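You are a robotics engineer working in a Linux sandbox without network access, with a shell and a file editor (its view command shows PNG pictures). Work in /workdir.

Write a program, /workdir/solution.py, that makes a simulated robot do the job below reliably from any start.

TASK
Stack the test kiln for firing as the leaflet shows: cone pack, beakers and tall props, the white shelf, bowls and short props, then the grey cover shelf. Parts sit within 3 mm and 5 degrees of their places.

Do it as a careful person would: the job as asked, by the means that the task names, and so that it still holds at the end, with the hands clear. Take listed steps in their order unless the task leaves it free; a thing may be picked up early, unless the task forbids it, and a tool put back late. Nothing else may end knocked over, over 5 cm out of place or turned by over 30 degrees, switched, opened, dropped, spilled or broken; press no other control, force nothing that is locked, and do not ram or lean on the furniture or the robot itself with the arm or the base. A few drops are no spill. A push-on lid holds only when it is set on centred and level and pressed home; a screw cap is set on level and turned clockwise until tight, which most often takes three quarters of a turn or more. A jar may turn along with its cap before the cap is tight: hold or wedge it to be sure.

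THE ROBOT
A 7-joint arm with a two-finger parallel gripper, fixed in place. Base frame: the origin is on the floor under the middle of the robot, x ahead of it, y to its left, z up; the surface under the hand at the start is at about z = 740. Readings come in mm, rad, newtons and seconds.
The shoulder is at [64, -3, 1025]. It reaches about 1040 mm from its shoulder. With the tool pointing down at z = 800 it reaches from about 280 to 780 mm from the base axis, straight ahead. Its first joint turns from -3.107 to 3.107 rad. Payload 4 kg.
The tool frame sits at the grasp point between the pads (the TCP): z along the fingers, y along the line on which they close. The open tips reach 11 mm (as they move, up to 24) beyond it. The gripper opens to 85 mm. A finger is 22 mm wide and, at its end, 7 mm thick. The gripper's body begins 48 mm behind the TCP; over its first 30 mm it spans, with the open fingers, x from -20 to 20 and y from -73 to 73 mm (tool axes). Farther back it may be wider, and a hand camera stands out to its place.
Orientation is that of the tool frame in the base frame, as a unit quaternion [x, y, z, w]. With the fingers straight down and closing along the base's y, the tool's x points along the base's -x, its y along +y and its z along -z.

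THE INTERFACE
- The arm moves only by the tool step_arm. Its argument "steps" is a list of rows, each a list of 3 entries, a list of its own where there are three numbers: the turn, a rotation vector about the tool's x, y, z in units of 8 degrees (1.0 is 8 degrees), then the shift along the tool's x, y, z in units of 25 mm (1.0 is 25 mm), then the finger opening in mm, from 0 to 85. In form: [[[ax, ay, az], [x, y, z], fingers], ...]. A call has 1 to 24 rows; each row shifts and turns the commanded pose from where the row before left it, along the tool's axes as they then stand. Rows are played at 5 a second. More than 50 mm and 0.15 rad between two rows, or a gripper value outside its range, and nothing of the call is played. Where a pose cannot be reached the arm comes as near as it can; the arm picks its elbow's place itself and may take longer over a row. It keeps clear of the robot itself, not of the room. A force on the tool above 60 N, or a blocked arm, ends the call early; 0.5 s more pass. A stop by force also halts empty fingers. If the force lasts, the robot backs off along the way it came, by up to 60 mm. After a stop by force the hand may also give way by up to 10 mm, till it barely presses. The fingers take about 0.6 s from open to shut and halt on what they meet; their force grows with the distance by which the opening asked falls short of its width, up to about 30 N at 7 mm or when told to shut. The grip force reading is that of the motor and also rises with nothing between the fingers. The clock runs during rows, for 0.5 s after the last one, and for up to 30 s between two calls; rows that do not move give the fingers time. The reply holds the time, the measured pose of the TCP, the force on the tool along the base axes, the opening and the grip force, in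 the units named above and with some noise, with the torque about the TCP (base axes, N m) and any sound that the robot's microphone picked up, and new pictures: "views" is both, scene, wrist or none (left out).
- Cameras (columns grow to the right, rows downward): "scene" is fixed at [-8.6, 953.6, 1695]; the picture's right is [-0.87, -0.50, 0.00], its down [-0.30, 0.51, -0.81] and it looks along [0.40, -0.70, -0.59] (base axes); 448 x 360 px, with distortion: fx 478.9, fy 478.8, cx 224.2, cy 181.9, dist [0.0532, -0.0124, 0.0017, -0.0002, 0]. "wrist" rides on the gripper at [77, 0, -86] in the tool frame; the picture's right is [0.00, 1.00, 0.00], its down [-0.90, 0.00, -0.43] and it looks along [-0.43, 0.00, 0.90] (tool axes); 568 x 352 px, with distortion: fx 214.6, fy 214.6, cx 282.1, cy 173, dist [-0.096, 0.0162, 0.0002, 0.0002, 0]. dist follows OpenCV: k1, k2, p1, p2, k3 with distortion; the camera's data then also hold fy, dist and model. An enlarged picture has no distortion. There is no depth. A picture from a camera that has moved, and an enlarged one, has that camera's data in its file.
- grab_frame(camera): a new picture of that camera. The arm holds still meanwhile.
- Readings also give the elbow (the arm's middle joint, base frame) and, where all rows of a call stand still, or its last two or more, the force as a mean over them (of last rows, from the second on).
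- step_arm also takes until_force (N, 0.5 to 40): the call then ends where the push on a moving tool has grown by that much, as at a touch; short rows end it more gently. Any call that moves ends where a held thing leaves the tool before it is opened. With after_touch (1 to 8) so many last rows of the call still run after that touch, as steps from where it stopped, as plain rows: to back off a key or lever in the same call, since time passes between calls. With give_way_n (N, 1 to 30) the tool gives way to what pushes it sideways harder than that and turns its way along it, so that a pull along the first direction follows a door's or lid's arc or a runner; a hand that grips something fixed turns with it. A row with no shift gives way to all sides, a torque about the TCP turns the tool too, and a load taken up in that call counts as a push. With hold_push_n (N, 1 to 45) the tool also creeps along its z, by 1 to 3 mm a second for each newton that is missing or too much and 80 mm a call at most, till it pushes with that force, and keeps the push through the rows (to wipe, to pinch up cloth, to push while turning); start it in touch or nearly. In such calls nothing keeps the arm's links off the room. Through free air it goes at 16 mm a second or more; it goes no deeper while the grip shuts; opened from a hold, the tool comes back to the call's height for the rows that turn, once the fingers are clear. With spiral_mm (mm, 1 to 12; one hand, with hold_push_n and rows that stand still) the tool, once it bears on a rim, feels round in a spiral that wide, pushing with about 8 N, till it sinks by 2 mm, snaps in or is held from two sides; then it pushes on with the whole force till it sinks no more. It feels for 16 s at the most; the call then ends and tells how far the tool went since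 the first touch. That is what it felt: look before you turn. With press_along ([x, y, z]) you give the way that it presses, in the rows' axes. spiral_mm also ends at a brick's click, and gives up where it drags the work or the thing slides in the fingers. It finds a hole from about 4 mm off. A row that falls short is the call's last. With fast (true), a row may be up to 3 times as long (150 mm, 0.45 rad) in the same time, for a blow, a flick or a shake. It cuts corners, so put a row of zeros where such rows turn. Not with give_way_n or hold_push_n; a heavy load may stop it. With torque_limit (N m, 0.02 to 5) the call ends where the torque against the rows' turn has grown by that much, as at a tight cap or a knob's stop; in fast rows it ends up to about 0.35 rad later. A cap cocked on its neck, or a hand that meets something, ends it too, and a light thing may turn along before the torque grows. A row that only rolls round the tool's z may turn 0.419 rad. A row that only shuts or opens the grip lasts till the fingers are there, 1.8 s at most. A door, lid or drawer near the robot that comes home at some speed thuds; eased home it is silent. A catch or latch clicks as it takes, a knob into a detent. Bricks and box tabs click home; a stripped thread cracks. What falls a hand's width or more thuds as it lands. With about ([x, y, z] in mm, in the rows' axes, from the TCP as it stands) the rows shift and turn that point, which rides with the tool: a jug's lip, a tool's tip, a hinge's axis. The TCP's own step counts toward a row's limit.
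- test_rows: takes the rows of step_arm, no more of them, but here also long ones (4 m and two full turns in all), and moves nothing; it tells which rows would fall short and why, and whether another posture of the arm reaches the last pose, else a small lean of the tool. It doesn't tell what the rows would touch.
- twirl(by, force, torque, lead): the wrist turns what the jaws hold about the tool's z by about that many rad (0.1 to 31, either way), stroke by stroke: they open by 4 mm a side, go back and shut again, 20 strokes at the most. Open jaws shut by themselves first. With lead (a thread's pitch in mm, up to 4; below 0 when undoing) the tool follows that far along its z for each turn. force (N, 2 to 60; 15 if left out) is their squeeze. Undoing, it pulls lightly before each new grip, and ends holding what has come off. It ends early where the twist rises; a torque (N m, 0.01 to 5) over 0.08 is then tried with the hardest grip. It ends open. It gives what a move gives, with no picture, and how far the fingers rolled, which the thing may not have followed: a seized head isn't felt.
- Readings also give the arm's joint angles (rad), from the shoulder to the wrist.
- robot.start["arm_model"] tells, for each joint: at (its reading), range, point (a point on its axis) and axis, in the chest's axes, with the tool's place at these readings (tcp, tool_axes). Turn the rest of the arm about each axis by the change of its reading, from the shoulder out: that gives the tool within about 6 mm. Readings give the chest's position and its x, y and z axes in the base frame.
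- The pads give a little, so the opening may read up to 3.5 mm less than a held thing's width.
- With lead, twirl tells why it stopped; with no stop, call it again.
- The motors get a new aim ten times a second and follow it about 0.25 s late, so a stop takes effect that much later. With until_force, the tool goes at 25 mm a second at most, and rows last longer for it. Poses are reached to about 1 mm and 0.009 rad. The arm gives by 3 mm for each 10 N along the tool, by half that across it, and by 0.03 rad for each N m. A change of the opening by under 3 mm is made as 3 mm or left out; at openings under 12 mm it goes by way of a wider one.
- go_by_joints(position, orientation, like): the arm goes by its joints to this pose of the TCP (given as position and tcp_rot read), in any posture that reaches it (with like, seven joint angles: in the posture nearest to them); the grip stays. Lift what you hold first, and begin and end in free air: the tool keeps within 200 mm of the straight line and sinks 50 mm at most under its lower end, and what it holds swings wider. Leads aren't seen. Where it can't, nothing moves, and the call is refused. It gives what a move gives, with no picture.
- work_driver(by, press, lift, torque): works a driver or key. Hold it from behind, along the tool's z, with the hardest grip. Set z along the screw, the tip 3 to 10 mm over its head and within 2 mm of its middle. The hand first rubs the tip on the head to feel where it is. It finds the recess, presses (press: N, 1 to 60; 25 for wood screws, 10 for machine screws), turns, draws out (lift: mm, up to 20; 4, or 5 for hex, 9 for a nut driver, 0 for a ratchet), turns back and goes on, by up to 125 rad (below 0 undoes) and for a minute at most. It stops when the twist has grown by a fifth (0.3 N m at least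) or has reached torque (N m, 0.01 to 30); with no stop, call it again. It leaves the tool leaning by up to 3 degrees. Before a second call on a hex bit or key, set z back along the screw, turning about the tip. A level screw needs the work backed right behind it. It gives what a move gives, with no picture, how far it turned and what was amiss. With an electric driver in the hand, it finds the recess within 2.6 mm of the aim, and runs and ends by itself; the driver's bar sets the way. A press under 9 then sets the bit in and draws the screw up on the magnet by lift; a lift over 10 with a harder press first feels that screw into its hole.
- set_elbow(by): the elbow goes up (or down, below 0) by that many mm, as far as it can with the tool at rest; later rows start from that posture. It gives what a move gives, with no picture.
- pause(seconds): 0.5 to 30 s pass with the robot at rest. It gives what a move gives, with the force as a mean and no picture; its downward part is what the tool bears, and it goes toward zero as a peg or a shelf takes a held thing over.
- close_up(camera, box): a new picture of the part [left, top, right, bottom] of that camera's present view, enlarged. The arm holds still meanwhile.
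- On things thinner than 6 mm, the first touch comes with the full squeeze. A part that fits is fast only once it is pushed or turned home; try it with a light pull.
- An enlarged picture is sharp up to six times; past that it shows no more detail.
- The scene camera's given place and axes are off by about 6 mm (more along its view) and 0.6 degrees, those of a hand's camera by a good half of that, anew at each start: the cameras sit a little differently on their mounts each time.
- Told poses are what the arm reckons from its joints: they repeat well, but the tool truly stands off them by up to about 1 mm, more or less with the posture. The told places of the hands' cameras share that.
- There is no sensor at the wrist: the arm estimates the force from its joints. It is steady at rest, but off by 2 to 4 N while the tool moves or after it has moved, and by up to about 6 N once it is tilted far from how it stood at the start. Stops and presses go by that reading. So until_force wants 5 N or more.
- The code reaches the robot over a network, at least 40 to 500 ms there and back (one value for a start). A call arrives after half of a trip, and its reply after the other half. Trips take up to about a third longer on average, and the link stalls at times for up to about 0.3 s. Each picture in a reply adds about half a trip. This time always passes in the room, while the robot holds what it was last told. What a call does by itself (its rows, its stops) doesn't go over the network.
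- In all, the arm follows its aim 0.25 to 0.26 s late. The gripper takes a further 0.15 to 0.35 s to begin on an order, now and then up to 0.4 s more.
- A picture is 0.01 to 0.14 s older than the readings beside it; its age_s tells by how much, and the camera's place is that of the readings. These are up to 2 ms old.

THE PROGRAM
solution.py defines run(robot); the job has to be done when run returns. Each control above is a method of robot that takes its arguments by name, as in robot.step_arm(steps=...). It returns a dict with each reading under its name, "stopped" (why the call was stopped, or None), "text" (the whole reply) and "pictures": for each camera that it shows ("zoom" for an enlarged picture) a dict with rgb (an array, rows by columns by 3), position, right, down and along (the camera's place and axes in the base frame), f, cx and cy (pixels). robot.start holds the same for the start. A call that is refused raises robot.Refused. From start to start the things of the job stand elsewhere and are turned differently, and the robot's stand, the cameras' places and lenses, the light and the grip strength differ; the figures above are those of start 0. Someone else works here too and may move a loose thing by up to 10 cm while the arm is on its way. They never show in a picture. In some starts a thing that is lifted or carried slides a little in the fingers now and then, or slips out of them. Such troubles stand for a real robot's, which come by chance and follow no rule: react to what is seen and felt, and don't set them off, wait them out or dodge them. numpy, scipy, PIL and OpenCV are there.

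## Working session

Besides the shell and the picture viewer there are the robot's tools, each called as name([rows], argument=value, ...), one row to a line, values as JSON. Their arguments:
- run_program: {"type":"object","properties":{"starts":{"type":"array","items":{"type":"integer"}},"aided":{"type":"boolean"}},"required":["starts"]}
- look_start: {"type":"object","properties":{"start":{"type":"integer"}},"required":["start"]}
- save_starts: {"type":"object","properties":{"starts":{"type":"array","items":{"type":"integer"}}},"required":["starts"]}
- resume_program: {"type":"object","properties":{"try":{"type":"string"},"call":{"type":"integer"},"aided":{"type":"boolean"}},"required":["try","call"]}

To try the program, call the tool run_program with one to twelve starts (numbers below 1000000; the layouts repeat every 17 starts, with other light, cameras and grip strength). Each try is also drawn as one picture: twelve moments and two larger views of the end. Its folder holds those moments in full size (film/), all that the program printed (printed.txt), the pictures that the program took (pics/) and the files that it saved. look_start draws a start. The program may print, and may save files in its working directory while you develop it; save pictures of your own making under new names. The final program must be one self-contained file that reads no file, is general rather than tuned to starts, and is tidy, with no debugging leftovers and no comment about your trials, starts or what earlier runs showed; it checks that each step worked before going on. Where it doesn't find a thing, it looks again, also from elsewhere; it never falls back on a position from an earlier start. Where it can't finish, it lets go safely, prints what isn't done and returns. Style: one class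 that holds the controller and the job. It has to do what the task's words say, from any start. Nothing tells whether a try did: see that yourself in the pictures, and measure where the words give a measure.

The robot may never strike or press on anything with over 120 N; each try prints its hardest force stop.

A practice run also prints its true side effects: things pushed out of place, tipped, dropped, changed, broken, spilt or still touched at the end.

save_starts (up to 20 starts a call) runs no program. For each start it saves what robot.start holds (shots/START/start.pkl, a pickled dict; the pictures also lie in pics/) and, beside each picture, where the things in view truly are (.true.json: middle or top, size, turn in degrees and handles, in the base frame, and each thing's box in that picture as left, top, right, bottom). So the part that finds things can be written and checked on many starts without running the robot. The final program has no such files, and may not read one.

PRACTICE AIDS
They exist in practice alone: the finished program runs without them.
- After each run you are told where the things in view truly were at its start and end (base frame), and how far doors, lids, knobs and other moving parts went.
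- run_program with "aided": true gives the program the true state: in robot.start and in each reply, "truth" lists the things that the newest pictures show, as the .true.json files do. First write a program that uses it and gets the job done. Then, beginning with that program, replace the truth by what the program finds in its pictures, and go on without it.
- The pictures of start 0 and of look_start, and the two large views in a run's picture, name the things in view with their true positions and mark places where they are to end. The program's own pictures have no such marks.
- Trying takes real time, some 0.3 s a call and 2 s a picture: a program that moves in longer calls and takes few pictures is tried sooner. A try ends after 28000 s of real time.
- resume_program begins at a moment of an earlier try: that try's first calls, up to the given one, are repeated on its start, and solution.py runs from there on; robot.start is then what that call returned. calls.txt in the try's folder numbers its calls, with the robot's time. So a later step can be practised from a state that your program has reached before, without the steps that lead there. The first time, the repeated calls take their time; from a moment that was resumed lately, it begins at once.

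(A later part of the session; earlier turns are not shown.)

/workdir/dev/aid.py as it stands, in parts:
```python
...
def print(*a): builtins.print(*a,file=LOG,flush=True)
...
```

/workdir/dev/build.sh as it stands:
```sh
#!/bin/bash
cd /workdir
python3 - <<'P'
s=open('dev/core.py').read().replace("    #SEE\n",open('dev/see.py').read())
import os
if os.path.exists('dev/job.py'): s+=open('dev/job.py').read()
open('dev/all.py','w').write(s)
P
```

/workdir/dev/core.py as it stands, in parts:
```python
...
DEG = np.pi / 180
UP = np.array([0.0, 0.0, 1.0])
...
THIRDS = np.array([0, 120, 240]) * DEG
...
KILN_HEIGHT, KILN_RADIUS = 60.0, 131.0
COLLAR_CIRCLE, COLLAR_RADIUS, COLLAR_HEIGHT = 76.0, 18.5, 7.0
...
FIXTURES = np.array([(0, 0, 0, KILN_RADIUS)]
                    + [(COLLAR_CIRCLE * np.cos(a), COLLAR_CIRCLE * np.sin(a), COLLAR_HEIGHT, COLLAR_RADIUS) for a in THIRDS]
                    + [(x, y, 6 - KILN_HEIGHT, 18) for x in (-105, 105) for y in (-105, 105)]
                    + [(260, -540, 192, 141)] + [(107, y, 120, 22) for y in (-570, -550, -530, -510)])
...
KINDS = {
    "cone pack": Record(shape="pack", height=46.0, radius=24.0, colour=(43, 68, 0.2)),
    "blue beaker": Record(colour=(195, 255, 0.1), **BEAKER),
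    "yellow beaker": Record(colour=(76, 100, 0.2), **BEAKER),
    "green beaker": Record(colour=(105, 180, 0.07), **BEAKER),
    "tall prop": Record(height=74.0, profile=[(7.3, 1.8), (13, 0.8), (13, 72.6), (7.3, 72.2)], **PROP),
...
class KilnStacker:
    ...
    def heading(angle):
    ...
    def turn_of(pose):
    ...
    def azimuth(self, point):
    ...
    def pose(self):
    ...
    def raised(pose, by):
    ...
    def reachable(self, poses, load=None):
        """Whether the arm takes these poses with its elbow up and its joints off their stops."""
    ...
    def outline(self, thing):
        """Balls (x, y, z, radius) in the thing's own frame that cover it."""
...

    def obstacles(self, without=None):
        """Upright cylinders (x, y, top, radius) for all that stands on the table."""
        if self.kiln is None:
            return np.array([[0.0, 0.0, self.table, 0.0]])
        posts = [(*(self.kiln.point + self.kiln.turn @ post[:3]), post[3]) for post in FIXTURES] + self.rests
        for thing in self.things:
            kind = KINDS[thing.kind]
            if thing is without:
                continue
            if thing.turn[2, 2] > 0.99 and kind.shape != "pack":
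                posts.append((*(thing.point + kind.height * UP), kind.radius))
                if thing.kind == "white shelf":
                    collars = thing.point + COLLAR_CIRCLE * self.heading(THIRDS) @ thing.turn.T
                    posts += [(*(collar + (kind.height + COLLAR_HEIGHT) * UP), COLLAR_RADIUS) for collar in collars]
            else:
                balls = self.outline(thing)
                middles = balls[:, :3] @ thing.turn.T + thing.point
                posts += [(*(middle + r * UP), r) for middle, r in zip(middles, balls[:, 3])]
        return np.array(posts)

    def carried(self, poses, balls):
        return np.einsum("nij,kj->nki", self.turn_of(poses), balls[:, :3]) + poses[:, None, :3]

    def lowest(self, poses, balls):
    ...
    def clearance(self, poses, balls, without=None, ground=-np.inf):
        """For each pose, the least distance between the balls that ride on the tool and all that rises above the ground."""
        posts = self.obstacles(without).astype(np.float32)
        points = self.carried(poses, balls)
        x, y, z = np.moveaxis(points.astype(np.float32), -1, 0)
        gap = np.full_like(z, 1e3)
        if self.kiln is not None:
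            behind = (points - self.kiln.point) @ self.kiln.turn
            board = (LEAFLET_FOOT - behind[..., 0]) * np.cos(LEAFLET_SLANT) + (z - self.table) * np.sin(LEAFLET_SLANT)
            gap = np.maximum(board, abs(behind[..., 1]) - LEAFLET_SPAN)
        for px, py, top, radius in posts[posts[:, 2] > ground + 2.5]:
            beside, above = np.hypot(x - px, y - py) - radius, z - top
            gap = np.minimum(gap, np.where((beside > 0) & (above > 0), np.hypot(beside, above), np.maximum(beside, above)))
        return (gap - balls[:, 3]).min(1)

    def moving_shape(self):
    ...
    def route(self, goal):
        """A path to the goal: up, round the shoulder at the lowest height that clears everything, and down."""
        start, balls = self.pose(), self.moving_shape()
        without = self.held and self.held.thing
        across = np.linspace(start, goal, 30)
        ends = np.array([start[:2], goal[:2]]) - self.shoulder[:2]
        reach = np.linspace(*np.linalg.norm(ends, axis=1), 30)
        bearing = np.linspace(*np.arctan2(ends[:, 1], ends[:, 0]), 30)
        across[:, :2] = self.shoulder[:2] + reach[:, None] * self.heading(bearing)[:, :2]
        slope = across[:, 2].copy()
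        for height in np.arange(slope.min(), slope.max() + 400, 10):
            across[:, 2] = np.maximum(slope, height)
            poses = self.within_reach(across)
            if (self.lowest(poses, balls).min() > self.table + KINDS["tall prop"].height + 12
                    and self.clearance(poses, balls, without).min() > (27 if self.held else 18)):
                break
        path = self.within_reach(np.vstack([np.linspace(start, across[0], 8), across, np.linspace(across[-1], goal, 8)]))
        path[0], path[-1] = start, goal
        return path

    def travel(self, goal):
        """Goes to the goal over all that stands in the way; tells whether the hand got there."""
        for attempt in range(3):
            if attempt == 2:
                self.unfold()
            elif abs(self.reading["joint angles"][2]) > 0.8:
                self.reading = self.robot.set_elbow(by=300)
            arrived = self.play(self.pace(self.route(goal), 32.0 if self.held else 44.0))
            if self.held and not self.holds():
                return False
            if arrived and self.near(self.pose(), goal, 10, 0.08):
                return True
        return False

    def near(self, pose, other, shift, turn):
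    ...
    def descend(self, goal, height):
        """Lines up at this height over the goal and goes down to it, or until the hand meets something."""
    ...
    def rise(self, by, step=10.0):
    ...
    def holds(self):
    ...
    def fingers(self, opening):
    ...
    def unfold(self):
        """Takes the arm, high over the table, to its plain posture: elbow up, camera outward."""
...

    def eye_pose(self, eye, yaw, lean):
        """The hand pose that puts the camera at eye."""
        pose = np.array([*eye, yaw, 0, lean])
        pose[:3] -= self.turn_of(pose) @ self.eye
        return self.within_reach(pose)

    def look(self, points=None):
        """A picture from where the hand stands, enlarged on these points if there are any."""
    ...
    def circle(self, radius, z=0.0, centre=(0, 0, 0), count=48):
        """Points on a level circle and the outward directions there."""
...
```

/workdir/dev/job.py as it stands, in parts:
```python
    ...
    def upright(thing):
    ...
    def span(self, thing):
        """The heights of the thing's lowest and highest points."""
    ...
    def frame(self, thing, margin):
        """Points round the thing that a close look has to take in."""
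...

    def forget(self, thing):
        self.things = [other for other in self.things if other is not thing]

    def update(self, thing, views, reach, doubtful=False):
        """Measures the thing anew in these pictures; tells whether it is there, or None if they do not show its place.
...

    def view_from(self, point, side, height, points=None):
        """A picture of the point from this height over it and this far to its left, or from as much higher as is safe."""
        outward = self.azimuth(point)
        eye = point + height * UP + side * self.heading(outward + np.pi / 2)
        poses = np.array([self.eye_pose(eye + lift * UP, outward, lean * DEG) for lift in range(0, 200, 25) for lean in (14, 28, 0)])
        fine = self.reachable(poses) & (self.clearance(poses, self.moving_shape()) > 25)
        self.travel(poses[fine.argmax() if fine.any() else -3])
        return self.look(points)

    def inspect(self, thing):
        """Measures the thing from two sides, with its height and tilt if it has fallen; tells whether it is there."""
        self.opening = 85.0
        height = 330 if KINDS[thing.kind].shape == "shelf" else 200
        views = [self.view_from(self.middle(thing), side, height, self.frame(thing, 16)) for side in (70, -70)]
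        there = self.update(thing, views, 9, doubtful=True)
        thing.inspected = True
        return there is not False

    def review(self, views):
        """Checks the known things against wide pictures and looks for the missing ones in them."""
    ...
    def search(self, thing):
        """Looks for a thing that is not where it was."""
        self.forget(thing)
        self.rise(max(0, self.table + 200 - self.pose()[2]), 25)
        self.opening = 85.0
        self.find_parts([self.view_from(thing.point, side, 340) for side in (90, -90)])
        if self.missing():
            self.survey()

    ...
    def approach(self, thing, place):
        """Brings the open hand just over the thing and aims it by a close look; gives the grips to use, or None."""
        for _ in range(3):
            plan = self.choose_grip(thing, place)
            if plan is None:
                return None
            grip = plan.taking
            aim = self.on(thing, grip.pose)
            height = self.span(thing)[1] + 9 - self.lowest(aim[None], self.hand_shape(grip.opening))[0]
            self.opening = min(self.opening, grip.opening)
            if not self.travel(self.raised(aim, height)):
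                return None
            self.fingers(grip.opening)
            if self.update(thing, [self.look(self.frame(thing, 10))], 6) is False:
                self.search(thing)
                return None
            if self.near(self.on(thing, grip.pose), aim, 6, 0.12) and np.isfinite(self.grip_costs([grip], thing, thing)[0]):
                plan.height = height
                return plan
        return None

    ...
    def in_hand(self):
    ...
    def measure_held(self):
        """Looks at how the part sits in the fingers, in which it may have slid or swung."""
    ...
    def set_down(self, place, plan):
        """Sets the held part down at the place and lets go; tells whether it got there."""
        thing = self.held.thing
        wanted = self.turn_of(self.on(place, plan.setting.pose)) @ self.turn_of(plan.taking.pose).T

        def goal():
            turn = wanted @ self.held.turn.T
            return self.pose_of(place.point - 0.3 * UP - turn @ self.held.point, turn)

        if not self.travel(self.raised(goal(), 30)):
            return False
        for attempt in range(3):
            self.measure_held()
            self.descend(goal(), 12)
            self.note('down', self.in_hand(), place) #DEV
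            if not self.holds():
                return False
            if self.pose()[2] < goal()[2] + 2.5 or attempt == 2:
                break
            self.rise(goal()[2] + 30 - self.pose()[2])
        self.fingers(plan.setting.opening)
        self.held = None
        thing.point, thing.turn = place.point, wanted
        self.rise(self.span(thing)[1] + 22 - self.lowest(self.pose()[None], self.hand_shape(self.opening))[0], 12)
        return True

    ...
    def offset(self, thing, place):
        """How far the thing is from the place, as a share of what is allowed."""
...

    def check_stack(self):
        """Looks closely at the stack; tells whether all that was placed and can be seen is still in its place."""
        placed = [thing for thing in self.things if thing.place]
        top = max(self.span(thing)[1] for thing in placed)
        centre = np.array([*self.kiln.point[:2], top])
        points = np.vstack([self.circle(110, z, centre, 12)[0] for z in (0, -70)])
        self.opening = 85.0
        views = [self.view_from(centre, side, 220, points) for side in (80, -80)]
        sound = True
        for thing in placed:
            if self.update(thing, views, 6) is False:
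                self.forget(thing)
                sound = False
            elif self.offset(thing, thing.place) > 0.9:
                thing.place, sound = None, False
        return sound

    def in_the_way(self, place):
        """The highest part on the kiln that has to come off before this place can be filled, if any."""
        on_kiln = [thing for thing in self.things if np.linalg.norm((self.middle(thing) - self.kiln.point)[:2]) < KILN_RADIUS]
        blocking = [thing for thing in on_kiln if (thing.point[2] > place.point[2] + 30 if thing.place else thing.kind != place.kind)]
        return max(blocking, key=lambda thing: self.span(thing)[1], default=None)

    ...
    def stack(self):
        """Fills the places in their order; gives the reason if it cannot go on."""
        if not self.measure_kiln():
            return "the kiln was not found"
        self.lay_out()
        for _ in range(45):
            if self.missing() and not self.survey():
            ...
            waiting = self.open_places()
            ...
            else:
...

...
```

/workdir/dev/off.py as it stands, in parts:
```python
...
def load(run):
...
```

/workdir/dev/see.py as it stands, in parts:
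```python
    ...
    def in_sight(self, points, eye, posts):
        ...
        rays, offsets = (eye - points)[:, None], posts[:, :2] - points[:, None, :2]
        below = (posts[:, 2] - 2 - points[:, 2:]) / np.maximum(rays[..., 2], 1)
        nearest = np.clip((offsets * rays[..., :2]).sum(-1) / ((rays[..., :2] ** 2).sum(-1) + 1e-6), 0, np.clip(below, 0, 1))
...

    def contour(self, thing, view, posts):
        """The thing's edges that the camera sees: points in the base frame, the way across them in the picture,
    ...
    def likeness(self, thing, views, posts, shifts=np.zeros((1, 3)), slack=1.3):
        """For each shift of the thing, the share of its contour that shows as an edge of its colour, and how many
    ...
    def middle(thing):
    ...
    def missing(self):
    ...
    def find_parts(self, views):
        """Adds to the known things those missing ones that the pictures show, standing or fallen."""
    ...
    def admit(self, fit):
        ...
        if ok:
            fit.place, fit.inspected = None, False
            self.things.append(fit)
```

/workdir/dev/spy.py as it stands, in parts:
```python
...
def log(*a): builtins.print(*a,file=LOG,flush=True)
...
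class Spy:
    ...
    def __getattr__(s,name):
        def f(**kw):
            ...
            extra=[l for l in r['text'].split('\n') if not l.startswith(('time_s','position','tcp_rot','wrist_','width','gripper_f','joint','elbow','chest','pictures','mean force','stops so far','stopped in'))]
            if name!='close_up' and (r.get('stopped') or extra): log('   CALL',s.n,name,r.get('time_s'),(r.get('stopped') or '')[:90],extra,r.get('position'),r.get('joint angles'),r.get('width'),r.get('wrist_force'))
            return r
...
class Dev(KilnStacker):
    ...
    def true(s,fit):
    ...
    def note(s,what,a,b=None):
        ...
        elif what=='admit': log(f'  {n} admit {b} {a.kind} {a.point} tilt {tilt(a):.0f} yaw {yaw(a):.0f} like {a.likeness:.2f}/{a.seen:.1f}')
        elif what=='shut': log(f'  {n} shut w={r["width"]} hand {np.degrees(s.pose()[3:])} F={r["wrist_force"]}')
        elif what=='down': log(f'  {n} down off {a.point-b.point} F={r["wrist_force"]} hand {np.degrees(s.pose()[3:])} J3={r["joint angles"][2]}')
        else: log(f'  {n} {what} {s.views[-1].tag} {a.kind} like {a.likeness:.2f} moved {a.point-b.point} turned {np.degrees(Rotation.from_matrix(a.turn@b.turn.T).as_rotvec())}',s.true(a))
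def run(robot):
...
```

```bash
cd /workdir; python3 - <<'E'
s=open('dev/core.py').read()
old=s[s.index("    def obstacles(self"):s.index("    def carried(self")]
new='''    def obstacles(self, without=None):
        """Upright cylinders (x, y, top, radius, bottom) for all that stands on the table."""
        if self.kiln is None:
            return np.array([[0.0, 0.0, self.table, 0.0, 0.0]])
        posts = [(*(self.kiln.point + self.kiln.turn @ post[:3]), post[3], 0) for post in FIXTURES]
        posts += [(*rest, 0) for rest in self.rests]
        return np.array(posts + [post for thing in self.things if thing is not without for post in self.cylinders(thing)])

    def cylinders(self, thing):
        kind = KINDS[thing.kind]
        if kind.shape == "pack" or not self.upright(thing):
            balls = self.outline(thing)
            middles = balls[:, :3] @ thing.turn.T + thing.point
            return [(x, y, z + radius, radius, z - radius) for (x, y, z), radius in zip(middles, balls[:, 3])]
        top = thing.point[2] + kind.height
        collars = thing.point + COLLAR_CIRCLE * self.heading(THIRDS) @ thing.turn.T
        return [(*thing.point[:2], top, kind.radius, thing.point[2])] + [
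            (x, y, top + COLLAR_HEIGHT, COLLAR_RADIUS, top) for x, y, _ in collars if thing.kind == "white shelf"]

'''
s=s.replace(old,new).replace("for px, py, top, radius in posts[","for px, py, top, radius, _ in posts[")
s=s.replace('''        slope = across[:, 2].copy()
''','''        slope = across[:, 2].copy()
        ceiling = np.full(len(across), self.table + KINDS["tall prop"].height)
        for thing in self.on_kiln():
            over = np.linalg.norm(across[:, :2] - self.kiln.point[:2], axis=1) < KILN_RADIUS + 40
            ceiling = np.maximum(ceiling, self.span(thing)[1] * over * (thing is not without))
''').replace('''            if (self.lowest(poses, balls).min() > self.table + KINDS["tall prop"].height + 12
''','''            if ((self.lowest(poses, balls) - ceiling).min() > 12
''').replace('''        for attempt in range(3):
            if attempt == 2:
                self.unfold()''','''        for attempt in range(3):
            if self.held and not self.holds():
                return False
            if attempt == 2:
                self.unfold()''').replace('''            if self.held and not self.holds():
                return False
            if arrived and self.near(self.pose(), goal, 10, 0.08):
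                return True''','''            if arrived and self.near(self.pose(), goal, 10, 0.08):
                return not self.held or self.holds()''')
open('dev/core.py','w').write(s)

s=open('dev/see.py').read()
old=s[s.index("        below = (posts[:, 2] - 2"):s.index("    def contour(self")]
new='''        enter, leave = (np.clip((z - points[:, 2:]) / np.maximum(rays[..., 2], 1), 0, 1) for z in (posts[:, 4], posts[:, 2] - 2))
        nearest = np.clip((offsets * rays[..., :2]).sum(-1) / ((rays[..., :2] ** 2).sum(-1) + 1e-6), enter, leave)
        return ~((leave > enter) & (np.linalg.norm(offsets - nearest[..., None] * rays[..., :2], axis=-1) < posts[:, 3])).any(1)

'''
s=s.replace(old,new).replace("fit.place, fit.inspected = None, False","fit.place, fit.inspected, fit.doubted = None, False, False")
open('dev/see.py','w').write(s)

s=open('dev/job.py').read()
s=s.replace('''    def forget(self, thing):''','''    def on_kiln(self):
        return [thing for thing in self.things if np.linalg.norm((self.middle(thing) - self.kiln.point)[:2]) < KILN_RADIUS]

    def forget(self, thing):''')
old=s[s.index("    def view_from"):s.index("    def inspect")]
new='''    def view_from(self, point, side, height, points=None, back=0):
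        """A picture of the point from this height over it, this far to its left and this far toward the robot,
        or from as much higher as is safe."""
        outward = self.azimuth(point)
        eye = point + height * UP + side * self.heading(outward + np.pi / 2) - back * self.heading(outward)
        roll, lean = -0.5 * np.arctan2(side, height), 0.6 * np.arctan2(back, height)
        poses = np.array([self.eye_pose(eye + lift * UP, outward, lean + more * DEG, roll)
                          for lift in range(0, 200, 25) for more in (14, 28, 0)])
        fine = self.reachable(poses) & (self.clearance(poses, self.moving_shape()) > 25)
        self.travel(poses[fine.argmax() if fine.any() else -3])
        return self.look(points)

    def neighbours_unmoved(self, point, busy):
        """Whether the things round this point still stand where they did, as far as a wide picture shows them."""
        view, posts = self.look(), self.cylinders(self.in_hand()) if self.held else self.cylinders(busy)
        shifts = np.mgrid[-2:3:2, -2:3:2, :1].reshape(3, -1).T
        for thing in self.things:
            if thing is not busy and not thing.doubted and np.linalg.norm(thing.point - point) < 170:
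                others = [self.obstacles(thing), posts]
                share, seen = self.likeness(thing, [view], np.vstack(others), shifts, 2.0)
                self.note('neighbour', thing, (share.max(), seen.mean())) #DEV
                if seen.mean() > 0.35 and share.max() < 0.4:
                    thing.doubted = True
                    return False
        return True

'''
s=s.replace(old,new)
s=s.replace("self.find_parts([self.view_from(thing.point, side, 340) for side in (90, -90)])","self.review([self.view_from(thing.point, side, 340) for side in (90, -90)])")
s=s.replace('''            if self.update(thing, [self.look(self.frame(thing, 10))], 6) is False:
                self.search''','''            if self.update(thing, [self.look(self.frame(thing, 10))], 6) is False or not self.neighbours_unmoved(thing.point, thing):
                self.search''')
old=s[s.index("        if not self.travel(self.raised(goal(), 30)):"):s.index("        self.fingers(plan.setting.opening)")]
new='''        if not self.travel(self.raised(goal(), 30)) or not self.neighbours_unmoved(place.point, thing):
            return False
        for _ in range(3):
            self.measure_held()
            self.descend(goal(), 12)
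            self.note('down', self.in_hand(), place) #DEV
            if not self.holds():
                return False
            if self.pose()[2] < goal()[2] + 2.5:
                break
            self.rise(goal()[2] + 30 - self.pose()[2])
        else:
            return False
'''
s=s.replace(old,new)
old=s[s.index("    def check_stack"):s.index("    def in_the_way")]
new='''    def check_stack(self):
        """Looks into the stack from three sides; tells whether all that was placed and can be seen is still in its place."""
        placed = [thing for thing in self.things if thing.place]
        points = np.vstack([self.circle(115, z, self.kiln.point, 12)[0] for z in (0, max(self.span(thing)[1] for thing in placed) - self.kiln.point[2])])
        self.opening = 85.0
        views = [self.view_from(self.kiln.point, side, 290, points, back) for side, back in ((240, 0), (0, 220), (-240, 0))]
        sound = True
        for thing in placed:
            if self.update(thing, views, 6) is False:
                self.forget(thing)
                sound = False
            elif self.offset(thing, thing.place) > 0.9:
                thing.place, sound = None, False
        if self.missing():
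            self.find_parts(views)
        return sound

'''
s=s.replace(old,new)
s=s.replace('''        on_kiln = [thing for thing in self.things if np.linalg.norm((self.middle(thing) - self.kiln.point)[:2]) < KILN_RADIUS]
        blocking = [thing for thing in on_kiln if''','''        blocking = [thing for thing in self.on_kiln() if''').replace("for _ in range(45):","for _ in range(60):")
open('dev/job.py','w').write(s)
s=open('dev/core.py').read()
s=s.replace('''    def eye_pose(self, eye, yaw, lean):''','''    def eye_pose(self, eye, yaw, lean, roll=0.0):''').replace("pose = np.array([*eye, yaw, 0, lean])","pose = np.array([*eye, yaw, roll, lean])")
open('dev/core.py','w').write(s)
s=open('dev/spy.py').read()
s=s.replace("        elif what=='shut'","        elif what=='neighbour':\n            if b[1]>.3 and b[0]<.65: log(f'  {n} neighbour {a.kind} {a.point} like {b[0]:.2f}/{b[1]:.2f}',s.true(a))\n        elif what=='shut'")
s=s.replace("like {a.likeness:.2f} moved","like {a.likeness:.2f}/{getattr(a,\"seen\",0):.1f} moved")
s=s.replace("if name!='close_up' and (r.get","if name not in('close_up','set_elbow') and (r.get")
open('dev/spy.py','w').write(s)
E
dev/build.sh; cat > dev/d6.py <<'E'
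exec(open('/workdir/dev/off.py').read())
a,V=load('014_start0/')
for side,back in ((240,0),(0,220),(-240,0)):
    p=a.kiln.point; o=a.azimuth(p); eye=p+290*UP+side*a.heading(o+np.pi/2)-back*a.heading(o)
    P=a.eye_pose(eye,o,14*DEG+.6*np.arctan2(back,290),-.5*np.arctan2(side,290)); T=a.turn_of(P)
    print(P,a.reachable(P[None]),'cam z',T@a.eye_axes[2],'to kiln',(p+70*UP-eye)/np.linalg.norm(p+70*UP-eye))
E
python3 dev/d6.py
```

```text
[613.   131.14 993.74  -0.14  -0.35   0.24] [ True] cam z [-0.24 -0.3  -0.92] to kiln [-0.1  -0.73 -0.68]
[429.38 -50.86 974.71  -0.14  -0.     0.63] [False] cam z [ 0.19 -0.03 -0.98] to kiln [ 0.7  -0.1  -0.71]
[ 557.12 -275.62  993.74   -0.14    0.35    0.24] [ True] cam z [-0.15  0.35 -0.92] to kiln [ 0.1   0.73 -0.68]
```

```bash
cd /workdir; python3 - <<'E'
s=open('dev/job.py').read()
old=s[s.index("        roll, lean = -0.5"):s.index("        return self.look(points)")]
new='''        options = np.array([(lift, yaw * DEG, lean * DEG, roll * DEG) for lift in (0, 30, 60, 100, 150)
                            for yaw in (0, -70, 70) for lean in (-12, 0, 14, 28) for roll in (-20, 0, 20)])
        poses = np.array([self.eye_pose(eye + lift * UP, outward + yaw, lean, roll) for lift, yaw, lean, roll in options])
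        turns = self.turn_of(poses)
        eyes = poses[:, :3] + turns @ self.eye
        right, down, along = self.eye_axes @ np.einsum("nij,ni->jn", turns, point - eyes)
        costs = ((right / along / 1.2) ** 2 + ((down / along + 0.15) / 0.6) ** 2 + np.linalg.norm(eyes - eye, axis=1) / 80
                 + options[:, 1:] ** 2 @ [0.3, 0.5, 1.0] + 100 * ~self.reachable(poses)
                 + 10 * np.maximum(25 - self.clearance(poses, self.moving_shape()), 0))
        self.travel(poses[costs.argmin()])
'''
s=s.replace(old,new)
open('dev/job.py','w').write(s)
E
dev/build.sh; cat > dev/d6.py <<'E'
exec(open('/workdir/dev/off.py').read())
a,V=load('014_start0/'); a.things=[Record(kind=t.kind,point=t.point,turn=t.turn,place=None) for t in V[-1].things]
a.travel=lambda P:print(P[:3],np.degrees(P[3:]),a.reachable(P[None])); a.look=lambda p:None
for ky in (-80,-280,120):
  a.kiln.point[1]=ky; a.things=[]
  for side,back in ((240,0),(0,220),(-240,0)):
    t=time.time(); a.view_from(a.kiln.point,side,290,None,back)
for p in ([380,-277,760],[800,-144,760],[340,0,760],[700,400,760]):
  for side,h in ((70,200),(-70,200),(90,340)): a.view_from(np.array(p,float),side,h)
print(time.time()-t)
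E
python3 dev/d6.py; cat dev/all.py dev/spy.py > solution.py
```

```text
[613.08 130.47 993.86] [ -7.86 -20.    14.  ] [ True]
[441.95 -92.63 984.36] [ 62.14 -20.    28.  ] [ True]
[ 557.05 -275.61  993.86] [-7.86 20.   14.  ] [ True]
[679.18 -71.81 993.86] [-25.8 -20.   14. ] [ True]
[ 447.64 -231.34  984.36] [ 44.2 -20.   28. ] [ True]
[ 500.77 -440.87  993.86] [-25.8  20.   14. ] [ True]
[544.06 309.65 993.86] [ 11.72 -20.    14.  ] [ True]
[457.56  42.11 984.36] [ 81.72 -20.    28.  ] [ True]
[627.31 -91.73 993.86] [11.72 20.   14.  ] [ True]
[ 384.69 -188.5   857.55] [-40.86   0.    14.  ] [ True]
[ 293.09 -294.38  857.55] [-40.86   0.    14.  ] [ True]
[ 397.77 -173.37  997.55] [-40.86   0.    14.  ] [ True]
[760.   -64.91 857.55] [-11.   0.  14.] [ True]
[ 733.28 -202.34  857.55] [-11.   0.  14.] [ True]
[763.82 -45.28 997.55] [-11.   0.  14.] [ True]
[262.46  40.47 878.95] [  0.02 -20.     0.  ] [ True]
[262.49 -40.53 878.95] [ 0.02 20.    0.  ] [ True]
[285.61  89.98 997.55] [ 0.02  0.   14.  ] [ True]
[616.8  430.55 857.55] [32.01  0.   14.  ] [ True]
[691.01 311.83 857.55] [32.01  0.   14.  ] [ True]
[606.2  447.51 997.55] [32.01  0.   14.  ] [ True]
0.21314668655395508
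```

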